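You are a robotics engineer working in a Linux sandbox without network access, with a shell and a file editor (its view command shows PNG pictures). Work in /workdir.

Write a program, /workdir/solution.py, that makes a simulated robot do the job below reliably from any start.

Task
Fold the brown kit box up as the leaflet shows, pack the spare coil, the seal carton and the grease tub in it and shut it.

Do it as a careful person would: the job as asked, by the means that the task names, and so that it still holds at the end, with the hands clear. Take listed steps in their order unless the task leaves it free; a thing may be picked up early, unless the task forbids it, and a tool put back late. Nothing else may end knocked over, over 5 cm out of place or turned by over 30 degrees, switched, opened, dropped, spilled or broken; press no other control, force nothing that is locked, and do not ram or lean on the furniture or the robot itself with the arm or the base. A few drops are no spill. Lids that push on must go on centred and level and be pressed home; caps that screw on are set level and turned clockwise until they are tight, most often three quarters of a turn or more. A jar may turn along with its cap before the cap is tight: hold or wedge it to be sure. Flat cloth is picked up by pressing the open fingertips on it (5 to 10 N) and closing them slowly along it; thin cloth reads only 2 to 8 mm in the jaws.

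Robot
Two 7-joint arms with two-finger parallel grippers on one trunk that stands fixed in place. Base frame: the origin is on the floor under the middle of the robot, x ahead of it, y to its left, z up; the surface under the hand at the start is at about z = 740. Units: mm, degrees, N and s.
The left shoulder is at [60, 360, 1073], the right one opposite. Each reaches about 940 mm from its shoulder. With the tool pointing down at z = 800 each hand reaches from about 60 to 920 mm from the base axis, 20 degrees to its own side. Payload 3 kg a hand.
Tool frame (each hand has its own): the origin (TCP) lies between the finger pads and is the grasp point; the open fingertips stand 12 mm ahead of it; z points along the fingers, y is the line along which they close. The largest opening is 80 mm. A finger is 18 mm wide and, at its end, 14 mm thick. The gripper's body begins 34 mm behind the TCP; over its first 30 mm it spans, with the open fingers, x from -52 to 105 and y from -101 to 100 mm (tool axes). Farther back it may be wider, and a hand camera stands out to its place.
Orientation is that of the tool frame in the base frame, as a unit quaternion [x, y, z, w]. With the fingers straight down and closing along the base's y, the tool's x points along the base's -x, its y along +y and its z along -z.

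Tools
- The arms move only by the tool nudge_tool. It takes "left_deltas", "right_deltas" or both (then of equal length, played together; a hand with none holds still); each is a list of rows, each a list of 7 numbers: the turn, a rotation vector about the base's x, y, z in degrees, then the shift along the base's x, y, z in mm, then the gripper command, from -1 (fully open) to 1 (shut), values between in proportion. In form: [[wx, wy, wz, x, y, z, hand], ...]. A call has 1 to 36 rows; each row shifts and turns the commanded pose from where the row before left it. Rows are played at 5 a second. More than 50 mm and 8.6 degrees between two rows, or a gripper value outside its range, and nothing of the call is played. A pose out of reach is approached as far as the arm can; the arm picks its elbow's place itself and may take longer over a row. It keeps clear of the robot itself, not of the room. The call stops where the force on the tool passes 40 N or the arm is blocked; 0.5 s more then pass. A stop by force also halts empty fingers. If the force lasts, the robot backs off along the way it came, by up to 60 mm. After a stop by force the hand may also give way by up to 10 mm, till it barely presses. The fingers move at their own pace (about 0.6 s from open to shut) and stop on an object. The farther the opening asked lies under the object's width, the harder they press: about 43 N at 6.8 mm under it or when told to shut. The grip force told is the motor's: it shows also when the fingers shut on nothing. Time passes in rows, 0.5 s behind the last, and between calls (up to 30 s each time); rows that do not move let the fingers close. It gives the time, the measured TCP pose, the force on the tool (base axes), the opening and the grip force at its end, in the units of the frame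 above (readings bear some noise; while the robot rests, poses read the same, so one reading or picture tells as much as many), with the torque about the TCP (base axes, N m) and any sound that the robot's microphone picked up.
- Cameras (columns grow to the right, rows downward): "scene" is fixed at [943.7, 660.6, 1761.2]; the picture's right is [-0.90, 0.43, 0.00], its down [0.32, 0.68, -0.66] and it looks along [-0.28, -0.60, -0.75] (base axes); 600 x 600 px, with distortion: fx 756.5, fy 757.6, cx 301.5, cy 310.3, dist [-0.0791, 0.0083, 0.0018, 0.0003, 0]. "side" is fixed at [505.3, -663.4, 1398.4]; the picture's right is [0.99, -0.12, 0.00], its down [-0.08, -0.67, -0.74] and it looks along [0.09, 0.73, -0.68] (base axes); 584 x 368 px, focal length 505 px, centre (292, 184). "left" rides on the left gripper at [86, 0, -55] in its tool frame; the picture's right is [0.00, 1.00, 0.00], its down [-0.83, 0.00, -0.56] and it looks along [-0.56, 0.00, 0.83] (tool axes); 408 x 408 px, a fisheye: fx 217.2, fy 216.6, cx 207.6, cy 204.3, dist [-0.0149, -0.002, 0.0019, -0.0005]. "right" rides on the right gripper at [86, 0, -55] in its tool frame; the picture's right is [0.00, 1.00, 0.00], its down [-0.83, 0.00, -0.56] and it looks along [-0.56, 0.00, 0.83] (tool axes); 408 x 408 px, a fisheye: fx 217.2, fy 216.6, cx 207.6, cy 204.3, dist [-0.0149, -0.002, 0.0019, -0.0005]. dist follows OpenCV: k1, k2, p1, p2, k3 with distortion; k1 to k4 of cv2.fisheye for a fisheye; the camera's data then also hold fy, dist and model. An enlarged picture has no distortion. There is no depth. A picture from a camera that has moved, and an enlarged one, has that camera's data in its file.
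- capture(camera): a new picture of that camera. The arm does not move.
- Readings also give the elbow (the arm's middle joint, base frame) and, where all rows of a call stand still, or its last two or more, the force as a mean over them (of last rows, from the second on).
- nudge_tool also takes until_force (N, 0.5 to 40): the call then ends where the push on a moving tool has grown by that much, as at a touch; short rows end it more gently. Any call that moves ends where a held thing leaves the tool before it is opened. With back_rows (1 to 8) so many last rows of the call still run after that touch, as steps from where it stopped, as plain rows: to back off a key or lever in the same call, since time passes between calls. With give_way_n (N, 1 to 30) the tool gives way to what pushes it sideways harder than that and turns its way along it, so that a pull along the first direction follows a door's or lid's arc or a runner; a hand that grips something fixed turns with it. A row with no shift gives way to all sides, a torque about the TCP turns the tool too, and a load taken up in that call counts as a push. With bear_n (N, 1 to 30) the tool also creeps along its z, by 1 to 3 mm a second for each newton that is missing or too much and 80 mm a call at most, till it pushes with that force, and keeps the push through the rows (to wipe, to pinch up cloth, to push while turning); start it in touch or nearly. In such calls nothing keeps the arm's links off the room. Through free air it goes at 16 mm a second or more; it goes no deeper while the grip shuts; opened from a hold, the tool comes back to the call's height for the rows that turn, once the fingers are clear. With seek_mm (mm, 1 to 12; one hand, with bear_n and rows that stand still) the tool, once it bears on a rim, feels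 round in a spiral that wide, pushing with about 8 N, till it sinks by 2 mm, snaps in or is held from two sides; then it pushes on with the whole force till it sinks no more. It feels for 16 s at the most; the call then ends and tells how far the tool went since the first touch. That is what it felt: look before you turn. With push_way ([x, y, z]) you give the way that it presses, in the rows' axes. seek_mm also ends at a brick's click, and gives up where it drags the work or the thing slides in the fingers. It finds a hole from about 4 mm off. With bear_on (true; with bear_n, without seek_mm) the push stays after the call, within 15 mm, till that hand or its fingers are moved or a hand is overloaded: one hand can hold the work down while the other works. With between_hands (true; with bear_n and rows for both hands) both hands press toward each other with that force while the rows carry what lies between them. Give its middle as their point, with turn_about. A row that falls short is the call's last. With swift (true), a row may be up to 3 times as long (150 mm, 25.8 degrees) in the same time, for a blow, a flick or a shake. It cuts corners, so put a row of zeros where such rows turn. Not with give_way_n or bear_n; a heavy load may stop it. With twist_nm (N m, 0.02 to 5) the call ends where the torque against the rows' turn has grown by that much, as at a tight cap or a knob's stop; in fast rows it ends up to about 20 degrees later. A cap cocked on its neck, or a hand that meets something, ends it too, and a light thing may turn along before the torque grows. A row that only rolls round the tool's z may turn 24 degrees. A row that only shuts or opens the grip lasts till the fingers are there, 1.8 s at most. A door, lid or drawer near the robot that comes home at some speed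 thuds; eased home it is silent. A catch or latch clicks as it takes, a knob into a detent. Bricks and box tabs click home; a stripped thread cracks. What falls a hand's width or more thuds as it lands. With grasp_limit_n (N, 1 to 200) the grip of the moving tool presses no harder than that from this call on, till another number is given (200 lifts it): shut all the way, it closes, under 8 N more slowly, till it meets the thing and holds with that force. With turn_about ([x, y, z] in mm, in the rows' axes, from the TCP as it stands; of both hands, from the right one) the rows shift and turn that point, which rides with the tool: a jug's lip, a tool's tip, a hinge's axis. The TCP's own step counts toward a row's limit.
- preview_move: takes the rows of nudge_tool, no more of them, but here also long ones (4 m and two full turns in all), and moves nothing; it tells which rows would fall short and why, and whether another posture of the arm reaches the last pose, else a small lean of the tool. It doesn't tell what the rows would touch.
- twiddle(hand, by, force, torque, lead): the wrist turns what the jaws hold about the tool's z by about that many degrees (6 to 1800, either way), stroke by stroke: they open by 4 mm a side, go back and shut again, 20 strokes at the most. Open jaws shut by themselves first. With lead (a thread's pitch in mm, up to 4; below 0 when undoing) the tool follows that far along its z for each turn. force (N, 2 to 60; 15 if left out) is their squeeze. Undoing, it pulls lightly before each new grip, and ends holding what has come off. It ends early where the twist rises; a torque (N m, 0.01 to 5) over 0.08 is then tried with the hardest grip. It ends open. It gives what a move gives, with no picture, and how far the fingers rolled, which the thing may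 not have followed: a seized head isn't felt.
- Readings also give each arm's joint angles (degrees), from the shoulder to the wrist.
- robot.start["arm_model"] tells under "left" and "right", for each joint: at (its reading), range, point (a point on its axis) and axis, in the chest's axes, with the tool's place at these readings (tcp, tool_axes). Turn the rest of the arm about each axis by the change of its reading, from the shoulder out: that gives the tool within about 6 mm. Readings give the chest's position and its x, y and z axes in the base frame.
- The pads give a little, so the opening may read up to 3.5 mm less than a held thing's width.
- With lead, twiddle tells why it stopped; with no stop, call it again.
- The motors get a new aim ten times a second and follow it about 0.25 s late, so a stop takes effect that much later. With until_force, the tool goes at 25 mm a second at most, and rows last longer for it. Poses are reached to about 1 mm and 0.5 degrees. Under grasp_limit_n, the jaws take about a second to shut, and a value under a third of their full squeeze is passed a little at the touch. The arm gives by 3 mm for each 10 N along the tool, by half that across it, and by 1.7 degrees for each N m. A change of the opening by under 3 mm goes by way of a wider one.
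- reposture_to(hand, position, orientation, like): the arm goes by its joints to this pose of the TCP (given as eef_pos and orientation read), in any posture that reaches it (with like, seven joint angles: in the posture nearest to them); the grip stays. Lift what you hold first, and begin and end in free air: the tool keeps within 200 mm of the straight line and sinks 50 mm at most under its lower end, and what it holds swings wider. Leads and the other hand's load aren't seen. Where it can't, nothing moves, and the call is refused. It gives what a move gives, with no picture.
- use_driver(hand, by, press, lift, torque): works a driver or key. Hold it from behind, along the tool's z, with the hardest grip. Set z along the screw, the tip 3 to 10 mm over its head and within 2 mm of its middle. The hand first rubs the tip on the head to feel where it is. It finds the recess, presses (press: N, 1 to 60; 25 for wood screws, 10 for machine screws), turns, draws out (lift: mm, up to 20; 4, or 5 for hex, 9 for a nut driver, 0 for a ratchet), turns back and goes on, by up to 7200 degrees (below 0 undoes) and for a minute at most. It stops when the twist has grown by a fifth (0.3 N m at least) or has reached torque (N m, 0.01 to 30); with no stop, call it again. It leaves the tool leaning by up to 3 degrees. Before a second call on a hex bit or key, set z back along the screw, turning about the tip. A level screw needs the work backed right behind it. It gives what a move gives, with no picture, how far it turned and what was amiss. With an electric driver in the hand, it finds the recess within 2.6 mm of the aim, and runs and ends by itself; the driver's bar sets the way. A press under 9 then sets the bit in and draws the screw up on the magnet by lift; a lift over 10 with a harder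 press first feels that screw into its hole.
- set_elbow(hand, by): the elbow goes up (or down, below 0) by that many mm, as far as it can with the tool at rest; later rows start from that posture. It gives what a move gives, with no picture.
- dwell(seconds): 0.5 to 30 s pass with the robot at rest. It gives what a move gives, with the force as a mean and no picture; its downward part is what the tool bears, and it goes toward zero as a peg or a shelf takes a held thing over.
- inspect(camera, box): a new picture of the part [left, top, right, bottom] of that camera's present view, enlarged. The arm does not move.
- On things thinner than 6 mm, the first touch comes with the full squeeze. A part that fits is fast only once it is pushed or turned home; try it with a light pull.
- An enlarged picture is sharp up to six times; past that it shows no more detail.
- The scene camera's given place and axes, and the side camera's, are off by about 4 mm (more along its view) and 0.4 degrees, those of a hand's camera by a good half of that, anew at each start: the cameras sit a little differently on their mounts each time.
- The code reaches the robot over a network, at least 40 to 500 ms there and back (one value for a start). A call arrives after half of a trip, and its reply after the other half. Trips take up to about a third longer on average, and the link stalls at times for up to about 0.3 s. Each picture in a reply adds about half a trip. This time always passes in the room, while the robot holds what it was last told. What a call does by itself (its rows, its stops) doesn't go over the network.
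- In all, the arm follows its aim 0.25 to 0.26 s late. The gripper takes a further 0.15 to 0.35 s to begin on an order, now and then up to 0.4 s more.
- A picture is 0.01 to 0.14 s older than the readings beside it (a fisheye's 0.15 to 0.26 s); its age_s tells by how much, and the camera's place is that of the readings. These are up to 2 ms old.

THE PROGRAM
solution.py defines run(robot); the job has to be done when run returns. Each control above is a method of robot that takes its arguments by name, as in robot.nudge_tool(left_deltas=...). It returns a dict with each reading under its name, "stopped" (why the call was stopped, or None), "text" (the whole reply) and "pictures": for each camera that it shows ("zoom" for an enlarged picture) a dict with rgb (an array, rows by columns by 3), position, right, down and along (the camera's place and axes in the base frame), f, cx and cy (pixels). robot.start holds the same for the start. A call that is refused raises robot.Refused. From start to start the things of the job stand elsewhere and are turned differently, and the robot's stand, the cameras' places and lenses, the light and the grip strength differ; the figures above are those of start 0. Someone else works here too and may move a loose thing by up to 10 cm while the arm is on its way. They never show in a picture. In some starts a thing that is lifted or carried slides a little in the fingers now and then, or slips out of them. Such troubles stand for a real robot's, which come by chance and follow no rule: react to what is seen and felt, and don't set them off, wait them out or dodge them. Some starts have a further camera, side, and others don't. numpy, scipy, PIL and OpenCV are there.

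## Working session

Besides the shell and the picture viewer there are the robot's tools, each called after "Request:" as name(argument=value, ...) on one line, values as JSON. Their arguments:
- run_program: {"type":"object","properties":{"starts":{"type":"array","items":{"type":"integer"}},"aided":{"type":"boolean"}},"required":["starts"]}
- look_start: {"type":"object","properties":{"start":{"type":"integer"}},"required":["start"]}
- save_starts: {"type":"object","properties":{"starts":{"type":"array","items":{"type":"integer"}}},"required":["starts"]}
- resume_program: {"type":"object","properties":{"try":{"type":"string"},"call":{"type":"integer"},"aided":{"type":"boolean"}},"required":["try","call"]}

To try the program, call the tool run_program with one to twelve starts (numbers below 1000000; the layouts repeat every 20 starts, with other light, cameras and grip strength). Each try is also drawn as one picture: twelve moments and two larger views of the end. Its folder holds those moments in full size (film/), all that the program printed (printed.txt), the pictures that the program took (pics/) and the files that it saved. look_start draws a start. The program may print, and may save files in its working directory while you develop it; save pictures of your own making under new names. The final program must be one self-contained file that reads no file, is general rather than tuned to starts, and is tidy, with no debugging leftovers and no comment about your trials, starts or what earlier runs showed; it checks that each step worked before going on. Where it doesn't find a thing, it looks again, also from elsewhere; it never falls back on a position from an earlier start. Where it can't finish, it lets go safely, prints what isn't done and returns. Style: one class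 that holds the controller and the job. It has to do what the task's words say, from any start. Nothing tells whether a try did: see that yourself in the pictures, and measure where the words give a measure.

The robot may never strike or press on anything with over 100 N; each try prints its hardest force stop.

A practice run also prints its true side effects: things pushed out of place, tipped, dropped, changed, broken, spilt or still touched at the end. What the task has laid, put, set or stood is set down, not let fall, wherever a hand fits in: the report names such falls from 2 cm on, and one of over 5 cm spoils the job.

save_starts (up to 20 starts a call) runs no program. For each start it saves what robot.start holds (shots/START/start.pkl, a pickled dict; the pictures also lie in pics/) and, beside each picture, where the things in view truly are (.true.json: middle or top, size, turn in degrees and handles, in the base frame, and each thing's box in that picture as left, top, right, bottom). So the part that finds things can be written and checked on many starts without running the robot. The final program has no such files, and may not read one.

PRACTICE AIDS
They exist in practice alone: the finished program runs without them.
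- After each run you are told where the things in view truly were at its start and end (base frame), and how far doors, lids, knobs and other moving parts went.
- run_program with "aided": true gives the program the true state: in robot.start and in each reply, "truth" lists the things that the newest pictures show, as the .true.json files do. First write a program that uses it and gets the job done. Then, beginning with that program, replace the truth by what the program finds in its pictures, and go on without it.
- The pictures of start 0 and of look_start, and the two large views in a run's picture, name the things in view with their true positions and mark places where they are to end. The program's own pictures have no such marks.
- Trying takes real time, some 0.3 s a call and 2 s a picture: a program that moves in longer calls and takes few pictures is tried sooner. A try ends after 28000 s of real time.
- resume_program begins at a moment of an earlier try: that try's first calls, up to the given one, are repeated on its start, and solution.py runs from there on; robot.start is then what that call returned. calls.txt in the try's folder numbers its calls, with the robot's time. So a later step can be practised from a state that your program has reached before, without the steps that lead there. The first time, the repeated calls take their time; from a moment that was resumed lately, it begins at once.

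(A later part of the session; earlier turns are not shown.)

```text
truly, at the start (base frame, mm): brown kit box middle [473.0, -91.0, 741.0], turned -87.0 degrees; spare coil middle [474.0, 63.0, 754.0], turned 154.0 degrees; brown kit box inside top [475.0, -91.0, 743.0], turned -87.0 degrees; seal carton middle [621.0, 98.0, 753.0], turned 0.0 degrees; grease tub middle [370.0, -325.0, 754.0], turned 88.0 degrees; brown kit box left lid wing middle [647.0, 11.0, 741.0], turned to 0.0 degrees (shut 90.0, open 0.0); brown kit box left back ear middle [558.0, 16.0, 741.0], turned to 0.0 degrees (shut 90.0, open 0.0); lifting eye middle [588.0, 307.0, 773.0], turned -90.0 degrees; sprue bush middle [528.0, 307.0, 761.0], turned -90.0 degrees; brown kit box left side middle [468.0, 12.0, 741.0], turned to 0.0 degrees (shut 90.0, open 0.0); return spring middle [588.0, 367.0, 769.0], turned -90.0 degrees; brown kit box lid middle [649.0, -83.0, 741.0], turned to 0.0 degrees (shut 90.0, open 0.0); brown kit box back wall middle [564.0, -87.0, 741.0], turned to -0.0 degrees (shut 90.0, open 0.0); guide pillar middle [528.0, 367.0, 761.0], turned -90.0 degrees; pin holder middle [558.0, 367.0, 754.0], turned -90.0 degrees; brown kit box right side middle [478.0, -194.0, 741.0], turned to 0.0 degrees (shut 90.0, open 0.0)
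truly, at the end (base frame, mm): brown kit box middle [524.0, 241.0, 784.0], turned -9.0 degrees; spare coil middle [478.0, 210.0, 754.0], turned 179.0 degrees; brown kit box inside top [524.0, 242.0, 786.0], turned -9.0 degrees; seal carton middle [618.0, 212.0, 753.0], turned -180.0 degrees; grease tub middle [370.0, -325.0, 754.0], turned 88.0 degrees; brown kit box inner wall middle [500.0, 164.0, 832.0], turned to 37.8 degrees (shut 90.0, open 0.0); brown kit box right back ear middle [584.0, 298.0, 820.0], turned to 88.3 degrees (shut 90.0, open 0.0); brown kit box left back ear middle [474.0, 315.0, 794.0], turned to 88.2 degrees (shut 90.0, open 0.0); brown kit box right side middle [597.0, 228.0, 824.0], turned to 90.0 degrees (shut 90.0, open 0.0); brown kit box left side middle [441.0, 253.0, 787.0], turned to 90.8 degrees (shut 90.0, open 0.0); brown kit box back wall middle [538.0, 330.0, 787.0], turned to -0.4 degrees (shut 90.0, open 0.0); brown kit box wall top middle [501.0, 146.0, 816.0], turned to 56.8 degrees (shut 90.0, open 0.0); brown kit box right front ear middle [561.0, 166.0, 815.0], turned to 87.0 degrees (shut 90.0, open 0.0); brown kit box left front ear middle [457.0, 183.0, 791.0], turned to 87.7 degrees (shut 90.0, open 0.0); brown kit box front wall middle [507.0, 158.0, 798.0], turned to 49.1 degrees (shut 90.0, open 0.0); sprue bush middle [528.0, 307.0, 761.0], turned -90.0 degrees
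truly, parts that move: brown kit box left lid wing turns from 90 (shut) to 0 (open) degrees: 0 at the start, 0 to 0.4 on the way, 0.4 at the end; brown kit box left back ear turns from 90 (shut) to 0 (open) degrees: 0 at the start, -64.5 to 154.1 on the way, 88.2 at the end; brown kit box left side turns from 90 (shut) to 0 (open) degrees: 0 at the start, 0 to 156.3 on the way, 90.8 at the end; brown kit box lid turns from 90 (shut) to 0 (open) degrees: 0 at the start, -0.1 to 1.2 on the way, 0 at the end; brown kit box back wall turns from 90 (shut) to 0 (open) degrees: -0 at the start, -2.4 to 0.6 on the way, -0.4 at the end; brown kit box right side turns from 90 (shut) to 0 (open) degrees: 0 at the start, 0 to 155.9 on the way, 90 at the end; brown kit box right back ear turns from 90 (shut) to 0 (open) degrees: 0 at the start, -63.5 to 154.1 on the way, 88.3 at the end; brown kit box right front ear turns from 90 (shut) to 0 (open) degrees: -0 at the start, -63.5 to 150.6 on the way, 87 at the end

start 443: the program ran to its end; ended at 903 s after 576 calls; force stops 0; side effects: none; picture: runs/064_start443/film.png
truly, at the start (base frame, mm): brown kit box middle [412.0, -26.0, 741.0], turned -23.0 degrees; spare coil middle [663.0, 337.0, 754.0], turned 160.0 degrees; brown kit box inside top [413.0, -24.0, 743.0], turned -23.0 degrees; seal carton middle [359.0, 291.0, 753.0], turned 37.0 degrees; grease tub middle [563.0, -177.0, 754.0], turned 168.0 degrees; lifting eye middle [588.0, 407.0, 773.0], turned -90.0 degrees; brown kit box right side middle [507.0, -65.0, 741.0], turned to 0.0 degrees (shut 90.0, open 0.0); leaflet middle [823.0, 65.0, 873.0], turned -105.0 degrees; brown kit box right back ear middle [542.0, 18.0, 741.0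], turned to 0.0 degrees (shut 90.0, open 0.0); sprue bush middle [528.0, 407.0, 761.0], turned -90.0 degrees; brown kit box right front ear middle [471.0, -151.0, 741.0], turned to -0.0 degrees (shut 90.0, open 0.0); return spring middle [588.0, 467.0, 769.0], turned -90.0 degrees; brown kit box lid flap middle [511.0, 212.0, 741.0], turned to 0.0 degrees (shut 90.0, open 0.0); guide pillar middle [528.0, 467.0, 761.0], turned -90.0 degrees; pin holder middle [558.0, 467.0, 754.0], turned -90.0 degrees; brown kit box right lid wing middle [567.0, 104.0, 741.0], turned to 0.0 degrees (shut 90.0, open 0.0)
truly, at the end (base frame, mm): brown kit box middle [527.0, 217.0, 748.0], turned -60.0 degrees; spare coil middle [726.0, 435.0, 754.0], turned 169.0 degrees; brown kit box inside top [529.0, 218.0, 750.0], turned -60.0 degrees; seal carton middle [359.0, 291.0, 753.0], turned 37.0 degrees; grease tub middle [565.0, -213.0, 754.0], turned 79.0 degrees; brown kit box left side middle [487.0, 286.0, 776.0], turned to 90.0 degrees (shut 90.0, open 0.0); brown kit box inner wall middle [463.0, 175.0, 797.0], turned to 44.9 degrees (shut 90.0, open 0.0); brown kit box left front ear middle [443.0, 229.0, 774.0], turned to 87.0 degrees (shut 90.0, open 0.0); brown kit box left back ear middle [557.0, 299.0, 775.0], turned to 87.5 degrees (shut 90.0, open 0.0); brown kit box wall top middle [446.0, 166.0, 784.0], turned to 56.4 degrees (shut 90.0, open 0.0); brown kit box front wall middle [456.0, 174.0, 764.0], turned to 49.6 degrees (shut 90.0, open 0.0); sprue bush middle [532.0, 410.0, 761.0], turned -87.0 degrees; brown kit box right front ear middle [497.0, 134.0, 766.0], turned to 85.9 degrees (shut 90.0, open 0.0); brown kit box back wall middle [606.0, 263.0, 749.0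], turned to 0.6 degrees (shut 90.0, open 0.0); brown kit box right back ear middle [615.0, 200.0, 766.0], turned to 86.4 degrees (shut 90.0, open 0.0); locating ring middle [438.0, 402.0, 745.0], turned 90.0 degrees
truly, parts that move: brown kit box right side turns from 90 (shut) to 0 (open) degrees: 0 at the start, 0 to 150.8 on the way, 88.6 at the end; brown kit box right back ear turns from 90 (shut) to 0 (open) degrees: 0 at the start, -45.5 to 151 on the way, 86.4 at the end; brown kit box right front ear turns from 90 (shut) to 0 (open) degrees: -0 at the start, -45.6 to 148.6 on the way, 85.9 at the end; brown kit box lid flap turns from 90 (shut) to 0 (open) degrees: 0 at the start, 0 to 1.3 on the way, 1.3 at the end; brown kit box right lid wing turns from 90 (shut) to 0 (open) degrees: 0 at the start, 0 to 0.5 on the way, 0.5 at the end; brown kit box lid turns from 90 (shut) to 0 (open) degrees: 0 at the start, -0.3 to 5.6 on the way, 0.4 at the end; brown kit box left lid wing turns from 90 (shut) to 0 (open) degrees: 0 at the start, 0 to 1.4 on the way, 1.4 at the end; brown kit box inner wall turns from 90 (shut) to 0 (open) degrees: 0 at the start, -0.4 to 80 on the way, 44.9 at the end

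start 444: the program ran to its end; ended at 842 s after 611 calls; force stops 0; side effects: none; picture: runs/064_start444/film.png
truly, at the start (base frame, mm): brown kit box middle [573.0, 26.0, 741.0], turned -104.0 degrees; spare coil middle [573.0, 183.0, 754.0], turned 147.0 degrees; brown kit box inside top [575.0, 26.0, 743.0], turned -104.0 degrees; seal carton middle [719.0, 180.0, 753.0], turned -41.0 degrees; grease tub middle [629.0, -245.0, 754.0], turned 106.0 degrees; locating ring middle [538.0, 352.0, 745.0], turned 90.0 degrees; sprue bush middle [628.0, 357.0, 761.0], turned -90.0 degrees; spacer block middle [443.0, 407.0, 757.0], turned -90.0 degrees; brown kit box left front ear middle [508.0, 149.0, 741.0], turned to -0.0 degrees (shut 90.0, open 0.0); core insert middle [538.0, 415.0, 751.0], turned -90.0 degrees; lifting eye middle [688.0, 357.0, 773.0], turned -90.0 degrees; guide pillar middle [628.0, 417.0, 761.0], turned -90.0 degrees; brown kit box left side middle [598.0, 127.0, 741.0], turned to 0.0 degrees (shut 90.0, open 0.0); spacer block middle [443.0, 477.0, 757.0], turned -90.0 degrees; core insert middle [538.0, 477.0, 751.0], turned -90.0 degrees; pin holder middle [658.0, 417.0, 754.0], turned -90.0 degrees
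truly, at the end (base frame, mm): brown kit box middle [504.0, 8.0, 741.0], turned -88.0 degrees; spare coil middle [584.0, 203.0, 754.0], turned 179.0 degrees; brown kit box inside top [506.0, 8.0, 743.0], turned -88.0 degrees; seal carton middle [695.0, 208.0, 753.0], turned 0.0 degrees; grease tub middle [629.0, -245.0, 754.0], turned 106.0 degrees; locating ring middle [538.0, 352.0, 745.0], turned 90.0 degrees; spacer block middle [443.0, 407.0, 757.0], turned -90.0 degrees; sprue bush middle [628.0, 357.0, 761.0], turned -90.0 degrees; core insert middle [538.0, 415.0, 751.0], turned -90.0 degrees; brown kit box left side middle [502.0, 89.0, 763.0], turned to 90.0 degrees (shut 90.0, open 0.0); guide pillar middle [628.0, 417.0, 761.0], turned -90.0 degrees; spacer block middle [443.0, 477.0, 757.0], turned -90.0 degrees; brown kit box right side middle [507.0, -74.0, 763.0], turned to 90.1 degrees (shut 90.0, open 0.0); lifting eye middle [688.0, 357.0, 773.0], turned -90.0 degrees; core insert middle [538.0, 477.0, 751.0], turned -90.0 degrees; brown kit box left front ear middle [437.0, 60.0, 763.0], turned to 89.5 degrees (shut 90.0, open 0.0)
truly, parts that move: brown kit box left front ear turns from 90 (shut) to 0 (open) degrees: -0 at the start, -63.5 to 148.9 on the way, 89.5 at the end; brown kit box left side turns from 90 (shut) to 0 (open) degrees: 0 at the start, 0 to 156 on the way, 90 at the end; brown kit box right side turns from 90 (shut) to 0 (open) degrees: 0 at the start, 0 to 155.9 on the way, 90.1 at the end; brown kit box inner wall turns from 90 (shut) to 0 (open) degrees: 0 at the start, -1 to 108.9 on the way, 90.9 at the end; brown kit box wall top turns from 90 (shut) to 0 (open) degrees: -0 at the start, -0.4 to 98 on the way,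 88.1 at the end; brown kit box front wall turns from 90 (shut) to 0 (open) degrees: -0 at the start, -0.1 to 90.6 on the way, 89.3 at the end; brown kit box right front ear turns from 90 (shut) to 0 (open) degrees: -0 at the start, -63.2 to 151.4 on the way, 89.5 at the end; brown kit box right back ear turns from 90 (shut) to 0 (open) degrees: 0 at the start, -63.2 to 152 on the way, 87.2 at the end

start 445: the program ran to its end; ended at 910 s after 639 calls; force stops 0; side effects: none; picture: runs/064_start445/film.png
truly, at the start (base frame, mm): brown kit box middle [458.0, -85.0, 741.0], turned -102.0 degrees; spare coil middle [360.0, 112.0, 754.0], turned 30.0 degrees; brown kit box inside top [459.0, -85.0, 743.0], turned -102.0 degrees; seal carton middle [637.0, 60.0, 753.0], turned 18.0 degrees; grease tub middle [516.0, -310.0, 754.0], turned 111.0 degrees; lifting eye middle [588.0, 257.0, 773.0], turned -90.0 degrees; return spring middle [588.0, 317.0, 769.0], turned -90.0 degrees; sprue bush middle [528.0, 257.0, 761.0], turned -90.0 degrees; guide pillar middle [528.0, 317.0, 761.0], turned -90.0 degrees; pin holder middle [558.0, 317.0, 754.0], turned -90.0 degrees; return spring middle [588.0, 377.0, 769.0], turned -90.0 degrees; guide pillar middle [528.0, 377.0, 761.0], turned -90.0 degrees; locating ring middle [438.0, 252.0, 745.0], turned 90.0 degrees; core insert middle [438.0, 315.0, 751.0], turned -90.0 degrees; core insert middle [438.0, 377.0, 751.0], turned -90.0 degrees; brown kit box right back ear middle [524.0, -205.0, 741.0], turned to 0.0 degrees (shut 90.0, open 0.0)
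truly, at the end (base frame, mm): brown kit box middle [442.0, -61.0, 741.0], turned -90.0 degrees; spare coil middle [367.0, 147.0, 754.0], turned -180.0 degrees; brown kit box inside top [444.0, -61.0, 743.0], turned -90.0 degrees; seal carton middle [640.0, 155.0, 753.0], turned 180.0 degrees; grease tub middle [516.0, -310.0, 754.0], turned 111.0 degrees; sprue bush middle [528.0, 257.0, 761.0], turned -90.0 degrees; guide pillar middle [528.0, 317.0, 761.0], turned -90.0 degrees; lifting eye middle [588.0, 257.0, 773.0], turned -90.0 degrees; core insert middle [438.0, 315.0, 751.0], turned -90.0 degrees; return spring middle [588.0, 317.0, 769.0], turned -90.0 degrees; locating ring middle [438.0, 252.0, 745.0], turned 90.0 degrees; guide pillar middle [528.0, 377.0, 761.0], turned -90.0 degrees; pin holder middle [558.0, 317.0, 754.0], turned -90.0 degrees; return spring middle [588.0, 377.0, 769.0], turned -90.0 degrees; core insert middle [438.0, 377.0, 751.0], turned -90.0 degrees; brown kit box right side middle [442.0, -143.0, 763.0], turned to 90.1 degrees (shut 90.0, open 0.0)
truly, parts that move: brown kit box right back ear turns from 90 (shut) to 0 (open) degrees: 0 at the start, -65 to 153.7 on the way, 88 at the end; brown kit box right side turns from 90 (shut) to 0 (open) degrees: 0 at the start, 0 to 156.4 on the way, 90.1 at the end; brown kit box back wall turns from 90 (shut) to 0 (open) degrees: -0 at the start, -2.1 to 0.6 on the way, -0 at the end; brown kit box right lid wing turns from 90 (shut) to 0 (open) degrees: 0 at the start, 0 to 0.3 on the way, 0.3 at the end; brown kit box right front ear turns from 90 (shut) to 0 (open) degrees: -0 at the start, -63.8 to 146.9 on the way, 89.6 at the end; brown kit box left front ear turns from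 90 (shut) to 0 (open) degrees: -0 at the start, -58.2 to 150.5 on the way, 89.6 at the end; brown kit box left side turns from 90 (shut) to 0 (open) degrees: 0 at the start, 0 to 154.3 on the way, 90.1 at the end; brown kit box wall top turns from 90 (shut) to 0 (open) degrees: -0 at the start, -0.1 to 100 on the way, 80.9 at the end

start 446: the program ran to its end; ended at 893 s after 671 calls; force stops 1, the hardest at 40 N; side effects: none; picture: runs/064_start446/film.png
truly, at the start (base frame, mm): brown kit box middle [501.0, -19.0, 741.0], turned -81.0 degrees; spare coil middle [555.0, 274.0, 754.0], turned -129.0 degrees; brown kit box inside top [503.0, -19.0, 743.0], turned -81.0 degrees; seal carton middle [448.0, 188.0, 753.0], turned 98.0 degrees; grease tub middle [731.0, -208.0, 754.0], turned 0.0 degrees; brown kit box right back ear middle [605.0, -107.0, 741.0], turned to 0.0 degrees (shut 90.0, open 0.0); locating ring middle [538.0, 352.0, 745.0], turned 90.0 degrees; spacer block middle [443.0, 407.0, 757.0], turned -90.0 degrees; brown kit box right side middle [516.0, -121.0, 741.0], turned to 0.0 degrees (shut 90.0, open 0.0); brown kit box right lid wing middle [692.0, -84.0, 741.0], turned to 0.0 degrees (shut 90.0, open 0.0); sprue bush middle [628.0, 357.0, 761.0], turned -90.0 degrees; core insert middle [538.0, 415.0, 751.0], turned -90.0 degrees; guide pillar middle [628.0, 417.0, 761.0], turned -90.0 degrees; spacer block middle [443.0, 477.0, 757.0], turned -90.0 degrees; lifting eye middle [688.0, 357.0, 773.0], turned -90.0 degrees; brown kit box right front ear middle [425.0, -135.0, 741.0], turned to -0.0 degrees (shut 90.0, open 0.0)
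truly, at the end (base frame, mm): brown kit box middle [537.0, 2.0, 741.0], turned -89.0 degrees; spare coil middle [555.0, 274.0, 754.0], turned -129.0 degrees; brown kit box inside top [539.0, 2.0, 743.0], turned -89.0 degrees; seal carton middle [443.0, 215.0, 753.0], turned 180.0 degrees; grease tub middle [731.0, -208.0, 754.0], turned 0.0 degrees; locating ring middle [538.0, 352.0, 745.0], turned 90.0 degrees; spacer block middle [443.0, 407.0, 757.0], turned -90.0 degrees; sprue bush middle [628.0, 357.0, 761.0], turned -90.0 degrees; core insert middle [538.0, 415.0, 751.0], turned -90.0 degrees; guide pillar middle [628.0, 417.0, 761.0], turned -90.0 degrees; brown kit box left side middle [536.0, 83.0, 763.0], turned to 90.4 degrees (shut 90.0, open 0.0); spacer block middle [443.0, 477.0, 757.0], turned -90.0 degrees; lifting eye middle [688.0, 357.0, 773.0], turned -90.0 degrees; brown kit box right side middle [539.0, -79.0, 763.0], turned to 90.3 degrees (shut 90.0, open 0.0); core insert middle [538.0, 477.0, 751.0], turned -90.0 degrees; brown kit box left front ear middle [470.0, 55.0, 763.0], turned to 89.6 degrees (shut 90.0, open 0.0)
truly, parts that move: brown kit box right back ear turns from 90 (shut) to 0 (open) degrees: 0 at the start, -56.2 to 152 on the way, 87.1 at the end; brown kit box right side turns from 90 (shut) to 0 (open) degrees: 0 at the start, 0 to 153.8 on the way, 90.3 at the end; brown kit box right lid wing turns from 90 (shut) to 0 (open) degrees: 0 at the start, 0 to 0.3 on the way, 0.3 at the end; brown kit box right front ear turns from 90 (shut) to 0 (open) degrees: -0 at the start, -56.2 to 145.9 on the way, 89.5 at the end; brown kit box left side turns from 90 (shut) to 0 (open) degrees: 0 at the start, 0 to 155.4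 on the way, 90.4 at the end; brown kit box left back ear turns from 90 (shut) to 0 (open) degrees: 0 at the start, -61.6 to 150 on the way, 80.7 at the end; brown kit box left front ear turns from 90 (shut) to 0 (open) degrees: -0 at the start, -61.6 to 149.8 on the way, 89.6 at the end; brown kit box front wall turns from 90 (shut) to 0 (open) degrees: -0 at the start, -0.1 to 90.6 on the way, 89.3 at the end

start 447: the program ran to its end; ended at 1187 s after 844 calls; force stops 3, the hardest at 42 N; side effects: none; picture: runs/064_start447/film.png
truly, at the start (base frame, mm): brown kit box middle [469.0, 36.0, 741.0], turned -83.0 degrees; spare coil middle [591.0, 187.0, 754.0], turned -26.0 degrees; brown kit box inside top [471.0, 36.0, 743.0], turned -83.0 degrees; seal carton middle [377.0, 203.0, 753.0], turned -110.0 degrees; grease tub middle [458.0, -159.0, 754.0], turned 169.0 degrees; sprue bush middle [528.0, 307.0, 761.0], turned -90.0 degrees; lifting eye middle [588.0, 307.0, 773.0], turned -90.0 degrees; guide pillar middle [528.0, 367.0, 761.0], turned -90.0 degrees; return spring middle [588.0, 367.0, 769.0], turned -90.0 degrees; pin holder middle [558.0, 367.0, 754.0], turned -90.0 degrees; guide pillar middle [528.0, 427.0, 761.0], turned -90.0 degrees; return spring middle [588.0, 427.0, 769.0], turned -90.0 degrees; locating ring middle [438.0, 302.0, 745.0], turned 90.0 degrees; core insert middle [438.0, 365.0, 751.0], turned -90.0 degrees; core insert middle [438.0, 427.0, 751.0], turned -90.0 degrees; spacer block middle [343.0, 357.0, 757.0], turned -90.0 degrees
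truly, at the end (base frame, mm): brown kit box middle [489.0, -8.0, 741.0], turned -89.0 degrees; spare coil middle [490.0, 219.0, 754.0], turned 0.0 degrees; brown kit box inside top [490.0, -8.0, 743.0], turned -89.0 degrees; seal carton middle [377.0, 203.0, 753.0], turned -110.0 degrees; grease tub middle [460.0, -221.0, 754.0], turned 79.0 degrees; sprue bush middle [528.0, 307.0, 761.0], turned -90.0 degrees; lifting eye middle [588.0, 307.0, 773.0], turned -90.0 degrees; guide pillar middle [528.0, 367.0, 761.0], turned -90.0 degrees; locating ring middle [438.0, 302.0, 745.0], turned 90.0 degrees; core insert middle [438.0, 365.0, 751.0], turned -90.0 degrees; return spring middle [588.0, 367.0, 769.0], turned -90.0 degrees; pin holder middle [558.0, 367.0, 754.0], turned -90.0 degrees; spacer block middle [343.0, 357.0, 757.0], turned -90.0 degrees; return spring middle [588.0, 427.0, 769.0], turned -90.0 degrees; core insert middle [438.0, 427.0, 751.0], turned -90.0 degrees; brown kit box right side middle [490.0, -90.0, 763.0], turned to 90.2 degrees (shut 90.0, open 0.0)
truly, parts that move: brown kit box left side turns from 90 (shut) to 0 (open) degrees: 0 at the start, -0.1 to 154.1 on the way, 90.2 at the end; brown kit box left back ear turns from 90 (shut) to 0 (open) degrees: 0 at the start, -57.5 to 153.3 on the way, 85.6 at the end; brown kit box right side turns from 90 (shut) to 0 (open) degrees: 0 at the start, 0 to 156 on the way, 90.2 at the end; brown kit box left front ear turns from 90 (shut) to 0 (open) degrees: -0 at the start, -57.6 to 147.3 on the way, 89.5 at the end; brown kit box right front ear turns from 90 (shut) to 0 (open) degrees: -0 at the start, -63.5 to 146.4 on the way, 89.5 at the end; brown kit box left lid wing turns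 from 90 (shut) to 0 (open) degrees: 0 at the start, 0 to 0.4 on the way, 0.3 at the end; brown kit box lid turns from 90 (shut) to 0 (open) degrees: -0 at the start, -0.1 to 0.8 on the way, 0 at the end; brown kit box back wall turns from 90 (shut) to 0 (open) degrees: -0 at the start, -2.5 to 0.9 on the way, -0 at the end

start 448: the program ran to its end; ended at 1071 s after 775 calls; force stops 0; side effects: none; picture: runs/064_start448/film.png
truly, at the start (base frame, mm): brown kit box middle [548.0, 44.0, 741.0], turned -120.0 degrees; spare coil middle [686.0, 206.0, 754.0], turned 122.0 degrees; brown kit box inside top [550.0, 43.0, 743.0], turned -120.0 degrees; seal carton middle [546.0, 239.0, 753.0], turned 4.0 degrees; grease tub middle [505.0, -140.0, 754.0], turned -63.0 degrees; brown kit box right lid wing middle [657.0, -126.0, 741.0], turned to 0.0 degrees (shut 90.0, open 0.0); brown kit box right back ear middle [575.0, -91.0, 741.0], turned to 0.0 degrees (shut 90.0, open 0.0); brown kit box lid middle [701.0, -44.0, 741.0], turned to -0.0 degrees (shut 90.0, open 0.0); brown kit box back wall middle [627.0, -2.0, 741.0], turned to -0.0 degrees (shut 90.0, open 0.0); brown kit box right side middle [497.0, -46.0, 741.0], turned to 0.0 degrees (shut 90.0, open 0.0); brown kit box lid flap middle [771.0, -84.0, 741.0], turned to 0.0 degrees (shut 90.0, open 0.0); brown kit box left front ear middle [519.0, 179.0, 741.0], turned to -0.0 degrees (shut 90.0, open 0.0); locating ring middle [538.0, 352.0, 745.0], turned 90.0 degrees; sprue bush middle [628.0, 357.0, 761.0], turned -90.0 degrees; spacer block middle [443.0, 407.0, 757.0], turned -90.0 degrees; core insert middle [538.0, 415.0, 751.0], turned -90.0 degrees
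truly, at the end (base frame, mm): brown kit box middle [561.0, -6.0, 742.0], turned -92.0 degrees; spare coil middle [686.0, 206.0, 754.0], turned 122.0 degrees; brown kit box inside top [563.0, -6.0, 743.0], turned -92.0 degrees; seal carton middle [553.0, 257.0, 753.0], turned 180.0 degrees; grease tub middle [423.0, -212.0, 754.0], turned -154.0 degrees; locating ring middle [538.0, 352.0, 745.0], turned 90.0 degrees; spacer block middle [443.0, 407.0, 757.0], turned -90.0 degrees; sprue bush middle [628.0, 357.0, 761.0], turned -90.0 degrees; core insert middle [538.0, 415.0, 751.0], turned -90.0 degrees; guide pillar middle [628.0, 417.0, 761.0], turned -90.0 degrees; spacer block middle [443.0, 477.0, 757.0], turned -90.0 degrees; brown kit box right side middle [559.0, -87.0, 763.0], turned to 90.5 degrees (shut 90.0, open 0.0); lifting eye middle [688.0, 357.0, 773.0], turned -90.0 degrees; brown kit box left side middle [564.0, 75.0, 763.0], turned to 90.1 degrees (shut 90.0, open 0.0); core insert middle [538.0, 477.0, 751.0], turned -90.0 degrees; brown kit box right front ear middle [494.0, -58.0, 763.0], turned to 89.6 degrees (shut 90.0, open 0.0)
truly, parts that move: brown kit box right lid wing turns from 90 (shut) to 0 (open) degrees: 0 at the start, 0 to 0.3 on the way, 0.3 at the end; brown kit box right back ear turns from 90 (shut) to 0 (open) degrees: 0 at the start, -65.5 to 151.3 on the way, 86.8 at the end; brown kit box lid turns from 90 (shut) to 0 (open) degrees: -0 at the start, -0.4 to 6.5 on the way, 0 at the end; brown kit box back wall turns from 90 (shut) to 0 (open) degrees: -0 at the start, -2.4 to 6.7 on the way, -0.1 at the end; brown kit box right side turns from 90 (shut) to 0 (open) degrees: 0 at the start, 0 to 156.6 on the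 way, 90.5 at the end; brown kit box lid flap turns from 90 (shut) to 0 (open) degrees: 0 at the start, 0 to 0.6 on the way, 0.5 at the end; brown kit box left front ear turns from 90 (shut) to 0 (open) degrees: -0 at the start, -57.1 to 148 on the way, 89.5 at the end; brown kit box inner wall turns from 90 (shut) to 0 (open) degrees: 0 at the start, -7.6 to 108.2 on the way, 93.9 at the end

start 449: the program ran to its end; ended at 794 s after 667 calls; force stops 0; side effects: none; picture: runs/064_start449/film.png
truly, at the start (base frame, mm): brown kit box middle [448.0, -30.0, 741.0], turned -119.0 degrees; spare coil middle [700.0, 80.0, 754.0], turned -46.0 degrees; brown kit box inside top [450.0, -31.0, 743.0], turned -119.0 degrees; seal carton middle [676.0, 196.0, 753.0], turned 65.0 degrees; grease tub middle [482.0, -263.0, 754.0], turned 146.0 degrees; brown kit box right lid wing middle [561.0, -197.0, 741.0], turned to 0.0 degrees (shut 90.0, open 0.0); brown kit box right back ear middle [478.0, -163.0, 741.0], turned to 0.0 degrees (shut 90.0, open 0.0); brown kit box lid middle [603.0, -114.0, 741.0], turned to -0.0 degrees (shut 90.0, open 0.0); brown kit box back wall middle [528.0, -73.0, 741.0], turned to -0.0 degrees (shut 90.0, open 0.0); brown kit box right side middle [399.0, -121.0, 741.0], turned to 0.0 degrees (shut 90.0, open 0.0); brown kit box lid flap middle [674.0, -153.0, 741.0], turned to 0.0 degrees (shut 90.0, open 0.0); locating ring middle [488.0, 352.0, 745.0], turned 90.0 degrees; sprue bush middle [578.0, 357.0, 761.0], turned -90.0 degrees; brown kit box left lid wing middle [650.0, -34.0, 741.0], turned to 0.0 degrees (shut 90.0, open 0.0); brown kit box left front ear middle [416.0, 105.0, 741.0], turned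 to -0.0 degrees (shut 90.0, open 0.0); brown kit box left back ear middle [577.0, 17.0, 741.0], turned to 0.0 degrees (shut 90.0, open 0.0)
truly, at the end (base frame, mm): brown kit box middle [505.0, -2.0, 742.0], turned -94.0 degrees; spare coil middle [556.0, 218.0, 754.0], turned 0.0 degrees; brown kit box inside top [506.0, -2.0, 743.0], turned -94.0 degrees; seal carton middle [676.0, 196.0, 753.0], turned 65.0 degrees; grease tub middle [482.0, -263.0, 754.0], turned 146.0 degrees; locating ring middle [488.0, 352.0, 745.0], turned 90.0 degrees; sprue bush middle [578.0, 357.0, 761.0], turned -90.0 degrees; lifting eye middle [638.0, 357.0, 773.0], turned -90.0 degrees; core insert middle [488.0, 415.0, 751.0], turned -90.0 degrees; spacer block middle [393.0, 407.0, 757.0], turned -90.0 degrees; guide pillar middle [578.0, 417.0, 761.0], turned -90.0 degrees; brown kit box right side middle [499.0, -83.0, 763.0], turned to 90.0 degrees (shut 90.0, open 0.0); return spring middle [638.0, 417.0, 769.0], turned -90.0 degrees; brown kit box left side middle [511.0, 79.0, 763.0], turned to 90.0 degrees (shut 90.0, open 0.0); pin holder middle [608.0, 417.0, 754.0], turned -90.0 degrees; core insert middle [488.0, 477.0, 751.0], turned -90.0 degrees
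truly, parts that move: brown kit box right lid wing turns from 90 (shut) to 0 (open) degrees: 0 at the start, 0 to 0.3 on the way, 0.3 at the end; brown kit box right back ear turns from 90 (shut) to 0 (open) degrees: 0 at the start, -64.9 to 153.6 on the way, 87.3 at the end; brown kit box lid turns from 90 (shut) to 0 (open) degrees: -0 at the start, -0.2 to 6.4 on the way, 0 at the end; brown kit box back wall turns from 90 (shut) to 0 (open) degrees: -0 at the start, -2.6 to 7 on the way, -0 at the end; brown kit box right side turns from 90 (shut) to 0 (open) degrees: 0 at the start, 0 to 156.4 on the way, 90 at the end; brown kit box lid flap turns from 90 (shut) to 0 (open) degrees: 0 at the start, 0 to 0.7 on the way, 0.7 at the end; brown kit box left lid wing turns from 90 (shut) to 0 (open) degrees: 0 at the start, 0 to 0.4 on the way, 0.3 at the end; brown kit box left front ear turns from 90 (shut) to 0 (open) degrees: -0 at the start, -64.1 to 149.3 on the way, 89.5 at the end

start 450: the program ran to its end; ended at 1233 s after 820 calls; force stops 0; side effects: none; picture: runs/064_start450/film.png
truly, at the start (base frame, mm): brown kit box middle [515.0, -59.0, 741.0], turned -95.0 degrees; spare coil middle [565.0, 165.0, 754.0], turned -142.0 degrees; brown kit box inside top [517.0, -59.0, 743.0], turned -95.0 degrees; seal carton middle [715.0, 163.0, 753.0], turned 172.0 degrees; grease tub middle [574.0, -288.0, 754.0], turned 76.0 degrees; brown kit box right side middle [506.0, -162.0, 741.0], turned to 0.0 degrees (shut 90.0, open 0.0); brown kit box right front ear middle [414.0, -154.0, 741.0], turned to -0.0 degrees (shut 90.0, open 0.0); brown kit box right back ear middle [596.0, -169.0, 741.0], turned to 0.0 degrees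 (shut 90.0, open 0.0); lifting eye middle [688.0, 307.0, 773.0], turned -90.0 degrees; sprue bush middle [628.0, 307.0, 761.0], turned -90.0 degrees; brown kit box front wall middle [424.0, -52.0, 741.0], turned to -0.0 degrees (shut 90.0, open 0.0); brown kit box back wall middle [605.0, -67.0, 741.0], turned to -0.0 degrees (shut 90.0, open 0.0); brown kit box wall top middle [400.0, -50.0, 741.0], turned to -0.0 degrees (shut 90.0, open 0.0); brown kit box right lid wing middle [685.0, -167.0, 741.0], turned to 0.0 degrees (shut 90.0, open 0.0); brown kit box inner wall middle [375.0, -48.0, 741.0], turned to -0.0 degrees (shut 90.0, open 0.0); return spring middle [688.0, 367.0, 769.0], turned -90.0 degrees
truly, at the end (base frame, mm): brown kit box middle [530.0, 29.0, 741.0], turned -99.0 degrees; spare coil middle [558.0, 208.0, 754.0], turned 1.0 degrees; brown kit box inside top [532.0, 28.0, 743.0], turned -99.0 degrees; seal carton middle [698.0, 204.0, 753.0], turned -180.0 degrees; grease tub middle [574.0, -288.0, 754.0], turned 76.0 degrees; spacer block middle [443.0, 357.0, 757.0], turned -90.0 degrees; locating ring middle [538.0, 302.0, 745.0], turned 90.0 degrees; core insert middle [538.0, 365.0, 751.0], turned -90.0 degrees; sprue bush middle [628.0, 307.0, 761.0], turned -90.0 degrees; guide pillar middle [628.0, 367.0, 761.0], turned -90.0 degrees; core insert middle [538.0, 427.0, 751.0], turned -90.0 degrees; brown kit box left side middle [543.0, 109.0, 763.0], turned to 91.5 degrees (shut 90.0, open 0.0); brown kit box left front ear middle [473.0, 92.0, 762.0], turned to 89.6 degrees (shut 90.0, open 0.0); lifting eye middle [688.0, 307.0, 773.0], turned -90.0 degrees; guide pillar middle [628.0, 427.0, 761.0], turned -90.0 degrees; pin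 holder middle [658.0, 367.0, 754.0], turned -90.0 degrees
truly, parts that move: brown kit box right side turns from 90 (shut) to 0 (open) degrees: 0 at the start, 0 to 155.9 on the way, 91.5 at the end; brown kit box right front ear turns from 90 (shut) to 0 (open) degrees: -0 at the start, -63.2 to 150.3 on the way, 89.6 at the end; brown kit box right back ear turns from 90 (shut) to 0 (open) degrees: 0 at the start, -63.4 to 151 on the way, 87 at the end; brown kit box front wall turns from 90 (shut) to 0 (open) degrees: -0 at the start, -0.2 to 90.7 on the way, 89.4 at the end; brown kit box back wall turns from 90 (shut) to 0 (open) degrees: -0 at the start, -2.7 to 5.5 on the way, -0 at the end; brown kit box wall top turns from 90 (shut) to 0 (open) degrees: -0 at the start, -0.1 to 99 on the way, 84.3 at the end; brown kit box right lid wing turns from 90 (shut) to 0 (open) degrees: 0 at the start, 0 to 0.3 on the way, 0.3 at the end; brown kit box inner wall turns from 90 (shut) to 0 (open) degrees: -0 at the start, -1.5 to 108.3 on the way, 94.7 at the end
```

```bash
cd /workdir/runs && for d in 425 442 443 440 441 444; do echo "=== $d"; awk '/## lock the front wall/{p=1} /## fold the back wall/{p=0} p' 064_start$d/log.txt | grep -v "press_front\|^reset\|square_sides" | cut -c1-150 | head -42; done
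```

```text
=== 425
614 ## lock the front wall @443,-59,-1 sw-1,1 | | d1,1,-0 
639    v24 n1 0.88 d1,1,-0
654 roll_front:929 | fw=43 iw=8 wt=38 | d1,1,-0 L-3,-1,1 R-2,-1,19
665 roll_front:930 | fw=88 iw=33 lfe=90 rfe=90 wt=98 | d1,1,-0 L8,1,4 R-3,0,20
667 lock_front:958 | iw=51 | d1,1,-0 L3,-0,4 R-2,-1,19
669 lock_front:959 | iw=42 | d-9,1,1 
676 lock_front:961 | iw=47 | d-9,-0,-0 L-1,0,4
678 lock_front:962 | iw=62 | d-4,1,-0 L-2,0,3
678   grip w=23.2 g=12.6 [-63.  43.  11.] | | d-4,1,-0 L-2,0,3
680 lock_front:963 | iw=109 wt=71 | d2,1,-0 L-1,0,5
680   pinch w=9.1 g=26.1 | | d2,1,-0 L-1,0,5
681   grip w=9.1 g=26.0 [-64.  44.  11.] | | d3,1,-0 L-0,-1,3
722 release:419 | iw=93 | d2,2,-0 
728    v25 n2 1.00 d-0,1,-0 fw=88/89 wt=91/86 iw=90/93 lfe=93/90 rfe=93/90
=== 442
716 ## lock the front wall @439,-8,-1 sw-2,-4 | | d0,1,-0 
744    v26 n1 0.83 d-1,0,-0
760 roll_front:929 | fw=57 iw=8 wt=18 | d2,1,-0 R0,-0,18
772 roll_front:930 | fw=89 iw=33 rfe=90 wt=98 | d1,1,-0 L8,-1,3 R-2,-1,18
775 lock_front:958 | iw=49 | d1,1,-0 L2,-0,4 R-1,-2,18
778 lock_front:959 | iw=42 | d-8,1,1 
786 lock_front:961 | iw=47 | d-9,0,-0 L-0,-0,3
788 lock_front:962 | iw=66 wt=94 | d-3,0,-0 L-1,-1,2
788   grip w=22.7 g=10.3 [-62.  44.  10.] | | d-3,0,-0 L-1,-1,2
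817 !! INJECTED B w=22.6,78.5 | | d-3,0,-0 
820 release:422 | bw=-13 fl=12 | d-9,0,-0 
822 release:422 | bw=-23 fl=22 | d-16,0,-0 
831 look:693 | bw=-13 fl=13 fw=49 iw=38 wt=57 | d80,249,82 
831 ?v v27 n2 0.00 d80,249,82 fl=-1/13 fw=90/49 wt=90/57 iw=90/38 bw=-2/-13 lfe=90/88 rfe=90/87
848 ?v v28 n2 0.00 d80,249,82 fl=-1/13 fw=90/49 wt=90/57 iw=90/38 bw=-2/-13 lfe=90/88 rfe=90/87
863 ?v v29 n4 0.00 d80,249,82 fl=-1/13 fw=90/49 wt=90/57 iw=90/38 bw=-2/-13 lfe=90/88 rfe=90/87
886 ?v v30 n6 0.00 d80,249,82 fl=-1/13 fw=90/49 wt=90/57 iw=90/38 bw=-2/-13 lfe=90/88 rfe=90/87
The job is not done. Could not lock the front wall, nor do what follows it: the box, or a thing that goes into it, is not to be found.
920 END | bw=-13 fl=13 fw=49 iw=38 lbe=88 lfe=88 ls=91 rbe=88 rfe=87 rs=90 wt=57 | d80,249,82 
=== 443
706 ## lock the front wall @442,-2,3 sw-2,-3 | | d1,1,0 
735    v21 n1 0.86 d1,-0,0
751 roll_front:929 | fl=3 fw=41 iw=10 wt=40 | d2,2,0 L-3,-2,1 R-1,-1,19
763 roll_front:930 | fl=0 fw=90 iw=31 lfe=90 rfe=90 wt=98 | d2,1,0 L9,-3,5 R-2,0,18
766 lock_front:958 | iw=48 | d2,1,0 L1,-0,3 R-2,-0,17
770 lock_front:959 | iw=42 | d-7,1,0 
778 lock_front:961 | iw=47 | d-8,0,0 L1,0,3
780 lock_front:962 | iw=69 wt=91 | d-3,0,-1 
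780   grip w=21.6 g=10.6 [-63.  41.  11.] | | d-3,0,-1 
809 !! INJECTED B w=21.5,77.4 | | d-3,0,-1 
812 release:422 | bw=-10 fl=14 fw=76 iw=51 l=3 wt=70 | d-13,-1,-1 
814 release:422 | bw=-14 fl=20 fw=80 iw=80 wt=51 | d-19,-2,0 
817 release:422 | bw=-28 fl=30 iw=68 wt=60 | d-32,-2,-1 
826 look:693 | bw=-4 fl=5 fw=50 iw=45 lfe=87 rfe=86 wt=56 | d93,214,27 
826 ?v v22 n2 0.66 d4,-0,-2 fw=55/50 wt=90/56 iw=90/45 bw=8/-4 lfe=88/87 rfe=78/86
826 ## move the spare coil aside @524,215,32 sw-1,-1 | | d4,-0,-2 
846 sight:718 | l=0 | d4,-0,-2 
846    v23 spare coil False None ([726.0, 435.0, 754.0], 169.0, 0)
850    v24 spare coil False None ([726.0, 435.0, 754.0], 169.0, 0)
855    v25 spare coil False None ([726.0, 435.0, 754.0], 169.0, 0)
858    v26 spare coil False None ([726.0, 435.0, 754.0], 169.0, 0)
862    v27 spare coil False None ([726.0, 435.0, 754.0], 169.0, 0)
866 ?v v28 n2 0.75 d4,-1,-1 wt=90/56 iw=90/45 rfe=75/86
875 ?v v29 n4 0.73 d2,-1,-1 wt=90/56 iw=90/45 rfe=73/86
886 ?v v30 n6 0.70 d2,-1,-1 wt=89/56 iw=90/45 rfe=71/86
The job is not done. Could not move the spare coil aside, nor do what follows it: the box, or a thing that goes into it, is not to be found.
903 END | bw=-4 fl=5 fw=50 iw=45 lbe=88 lfe=87 ls=90 rbe=86 rfe=86 rs=89 wt=56 | d2,-1,-1 
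=== 440
559 ## lock the front wall @506,4,-0 sw1,3 | | d0,-1,0 
585    v20 n1 0.86 d0,-0,0
600 roll_front:929 | fl=3 fw=37 iw=10 wt=47 | d1,2,0 L-2,-1,1 R-2,-2,18
612 roll_front:930 | fl=0 fw=88 iw=35 lfe=89 rfe=89 wt=97 | d1,2,-1 L7,-1,2 R-2,-1,19
612 !! INJECTED A w=35.3,78.1 | | d1,2,-1 L7,-1,2 R-2,-1,19
614 release:422 | fw=49 iw=15 wt=52 | d1,2,0 R-1,-1,17
632 ?v v21 n2 0.97 d-1,-0,-0 fw=47/49 wt=-3/52 iw=77/15 lfe=89/87 rfe=88/87
632 ## lock the front wall AGAIN @507,5,-1 sw1,1 | | d-1,-0,-0 
659    v22 n1 0.82 d-0,0,-1
671 reroll_front:943 | fw=52 | d-0,0,-1 R-4,-3,20
671   re [-153.   42.    6.] | | d-0,0,-1 R-4,-3,20
676 reroll_front:943 | fw=56 wt=58 | d-0,0,-1 R-5,-2,20
676   re [-125.   43.   14.] | | d-0,0,-1 R-5,-2,20
681 reroll_front:943 | fw=51 wt=52 | d1,1,0 R-4,-2,20
681   re [-108.   42.   26.] | | d1,1,0 R-4,-2,20
686 reroll_front:943 | fw=84 | d1,1,-1 L-3,-1,1 R-3,-2,19
686   re [-86.  43.  32.] | | d1,1,-1 L-3,-1,1 R-3,-2,19
689 reroll_front:944 | fw=49 | d1,1,-1 R-3,-3,19
689   re [-138.   44.   37.] | | d1,1,-1 R-3,-3,19
692   re [-148.   43.   45.] | | d1,1,-1 R-3,-2,20
697 reroll_front:945 | fw=74 wt=64 | d1,1,-1 R-4,-2,21
697   re [-82.  41.  43.] | | d1,1,-1 R-4,-2,21
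700 reroll_front:945 | fw=87 wt=56 | d1,1,-1 L-3,-0,0 R-2,-2,20
700   re [-54.  42.  49.] | | d1,1,-1 L-3,-0,0 R-2,-2,20
703 reroll_front:946 | iw=21 wt=84 | d1,1,-1 R-3,-2,19
704 !m lock_front:958 stopped in row 2 (right hand): F at 40 N (the readings are from after the stop); the commanded pose is now the measured one[-49.
707 release:422 | fw=50 iw=15 wt=52 | d5,1,-1 R0,-1,3
707 ~g release:422 left [16, 99, 99] [-51.  42.  98.] sw15,18
724 ?v v23 n2 0.96 d-0,-1,-0 fw=47/50 wt=-3/52 iw=79/15 lfe=89/87 rfe=87/87
724 ## lock the front wall AGAIN @513,7,-1 sw1,1 | | d-0,-1,-0 
752    v24 n1 0.86 d-1,-1,0
765 reroll_front:943 | fw=54 | d0,-1,0 R-5,-3,19
765   re [-152.   43.    6.] | | d0,-1,0 R-5,-3,19
770 reroll_front:943 | wt=57 | d0,-1,0 R-4,-2,20
770   re [-125.   43.   15.] | | d0,-1,0 R-4,-2,20
774 reroll_front:943 | wt=52 | d0,-1,0 R-4,-2,20
774   re [-108.   43.   25.] | | d0,-1,0 R-4,-2,20
779 reroll_front:943 | fw=86 | d0,-1,0 L-2,1,0 R-4,-1,19
779   re [-85.  42.  31.] | | d0,-1,0 L-2,1,0 R-4,-1,19
782 reroll_front:944 | fw=50 | d0,0,0 R-3,-2,19
782   re [-137.   43.   37.] | | d0,0,0 R-3,-2,19
785   re [-147.   43.   45.] | | d0,0,0 R-3,-2,19
=== 441
586 ## lock the front wall @427,-61,-4 sw-3,-1 | | d-0,1,0 
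610    v21 n1 0.86 d-0,1,0
625 roll_front:929 | fw=44 iw=9 wt=37 | d1,2,0 L-3,0,2 R-4,-2,20
636 roll_front:930 | fw=88 iw=33 lfe=89 rfe=89 wt=97 | d1,2,0 L9,-0,3 R-2,-2,22
636 !! INJECTED A w=34.8,77.5 | | d1,2,0 L9,-0,3 R-2,-2,22
638 release:422 | fw=50 iw=14 wt=52 | d1,2,0 R-3,-1,20
654 ?v v22 n2 0.97 d-0,1,0 fw=50/49 wt=-2/52 iw=73/14 lfe=92/87 rfe=90/87
654 ## lock the front wall AGAIN @428,-62,-4 sw-1,1 | | d-0,1,0 
680    v23 n1 0.84 d-1,1,1
692 reroll_front:943 | fw=54 | d0,1,1 R-5,-3,23
692   re [-153.   42.    7.] | | d0,1,1 R-5,-3,23
697 reroll_front:943 | fw=57 wt=58 | d0,1,1 R-5,-3,22
697   re [-124.   43.   15.] | | d0,1,1 R-5,-3,22
701 reroll_front:943 | fw=54 wt=52 | d0,1,1 R-5,-3,22
701   re [-107.   42.   26.] | | d0,1,1 R-5,-3,22
705 reroll_front:943 | fw=85 | d0,1,-0 L-3,0,0 R-4,-2,21
705   re [-85.  43.  31.] | | d0,1,-0 L-3,0,0 R-4,-2,21
708 reroll_front:944 | fw=50 | d0,1,-0 R-5,-3,21
708   re [-137.   43.   36.] | | d0,1,-0 R-5,-3,21
711   re [-147.   42.   45.] | | d0,1,-0 R-4,-2,21
716 reroll_front:945 | fw=75 wt=63 | d0,1,-0 R-3,-2,21
716   re [-81.  43.  43.] | | d0,1,-0 R-3,-2,21
719 reroll_front:945 | fw=89 wt=55 | d0,1,-0 L-3,0,0 R-4,-2,23
719   re [-52.  43.  50.] | | d0,1,-0 L-3,0,0 R-4,-2,23
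721 reroll_front:946 | iw=20 wt=84 | d0,1,-0 R-3,-1,21
725 lock_front:958 | iw=52 wt=98 | d2,1,-0 L2,0,4 R-1,-0,20
727 lock_front:959 | iw=43 | d-8,1,1 L-0,1,2
733 lock_front:961 | iw=48 | d-9,0,1 L-1,1,4
735 lock_front:962 | iw=72 wt=90 | d-2,-0,-0 L1,-0,2
735   grip w=21.6 g=12.5 [-63.  41.  10.] | | d-2,-0,-0 L1,-0,2
738 lock_front:963 | iw=109 wt=72 | d3,-0,-0 L1,0,3
738   pinch w=8.9 g=44.0 | | d3,-0,-0 L1,0,3
739   grip w=9.0 g=22.6 [-63.  41.  11.] | | d3,-0,-0 L1,-1,4
778 release:419 | iw=95 | d4,0,-0 
784    v24 n2 1.00 d0,0,-0 fw=90/89 wt=91/84 iw=90/95 lfe=93/90 rfe=93/90
=== 444
673 ## lock the front wall @499,7,1 sw1,2 | | d-0,0,-0 
702    v24 n1 0.86 d0,2,-1
718 roll_front:929 | fl=3 fw=37 iw=10 wt=47 | d1,2,-1 L-3,-1,0 R-2,-1,19
730 roll_front:930 | fl=0 fw=88 iw=31 lfe=90 wt=98 | d1,2,-1 L8,-1,4 R-3,-0,19
734 lock_front:958 | iw=47 | d1,2,-1 L2,0,4 R-2,-0,21
736 lock_front:959 | iw=41 | d-8,1,0 
744 lock_front:961 | iw=46 | d-8,1,-1 L-1,-1,4
746 lock_front:962 | iw=72 wt=89 | d-2,1,-1 
746   grip w=21.2 g=6.9 [-62.  41.  11.] | | d-2,1,-1 
749 lock_front:963 | iw=109 wt=71 | d4,2,0 L0,1,6
749   pinch w=9.0 g=30.1 | | d4,2,0 L0,1,6
749 !! INJECTED C w=9.0,78.2 | | d4,2,0 L0,1,6
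752 release:419 | iw=101 wt=78 | d3,2,0 
768    v25 n2 1.00 d-0,1,0 fw=89/90 wt=91/78 iw=90/101 lfe=81/90 rfe=93/90
768 ## press the front wall home @503,6,2 sw0,1 | | d-0,1,0 
834    v26 n2 1.00 d-1,1,-0 fl=1/0 bw=1/-0
```

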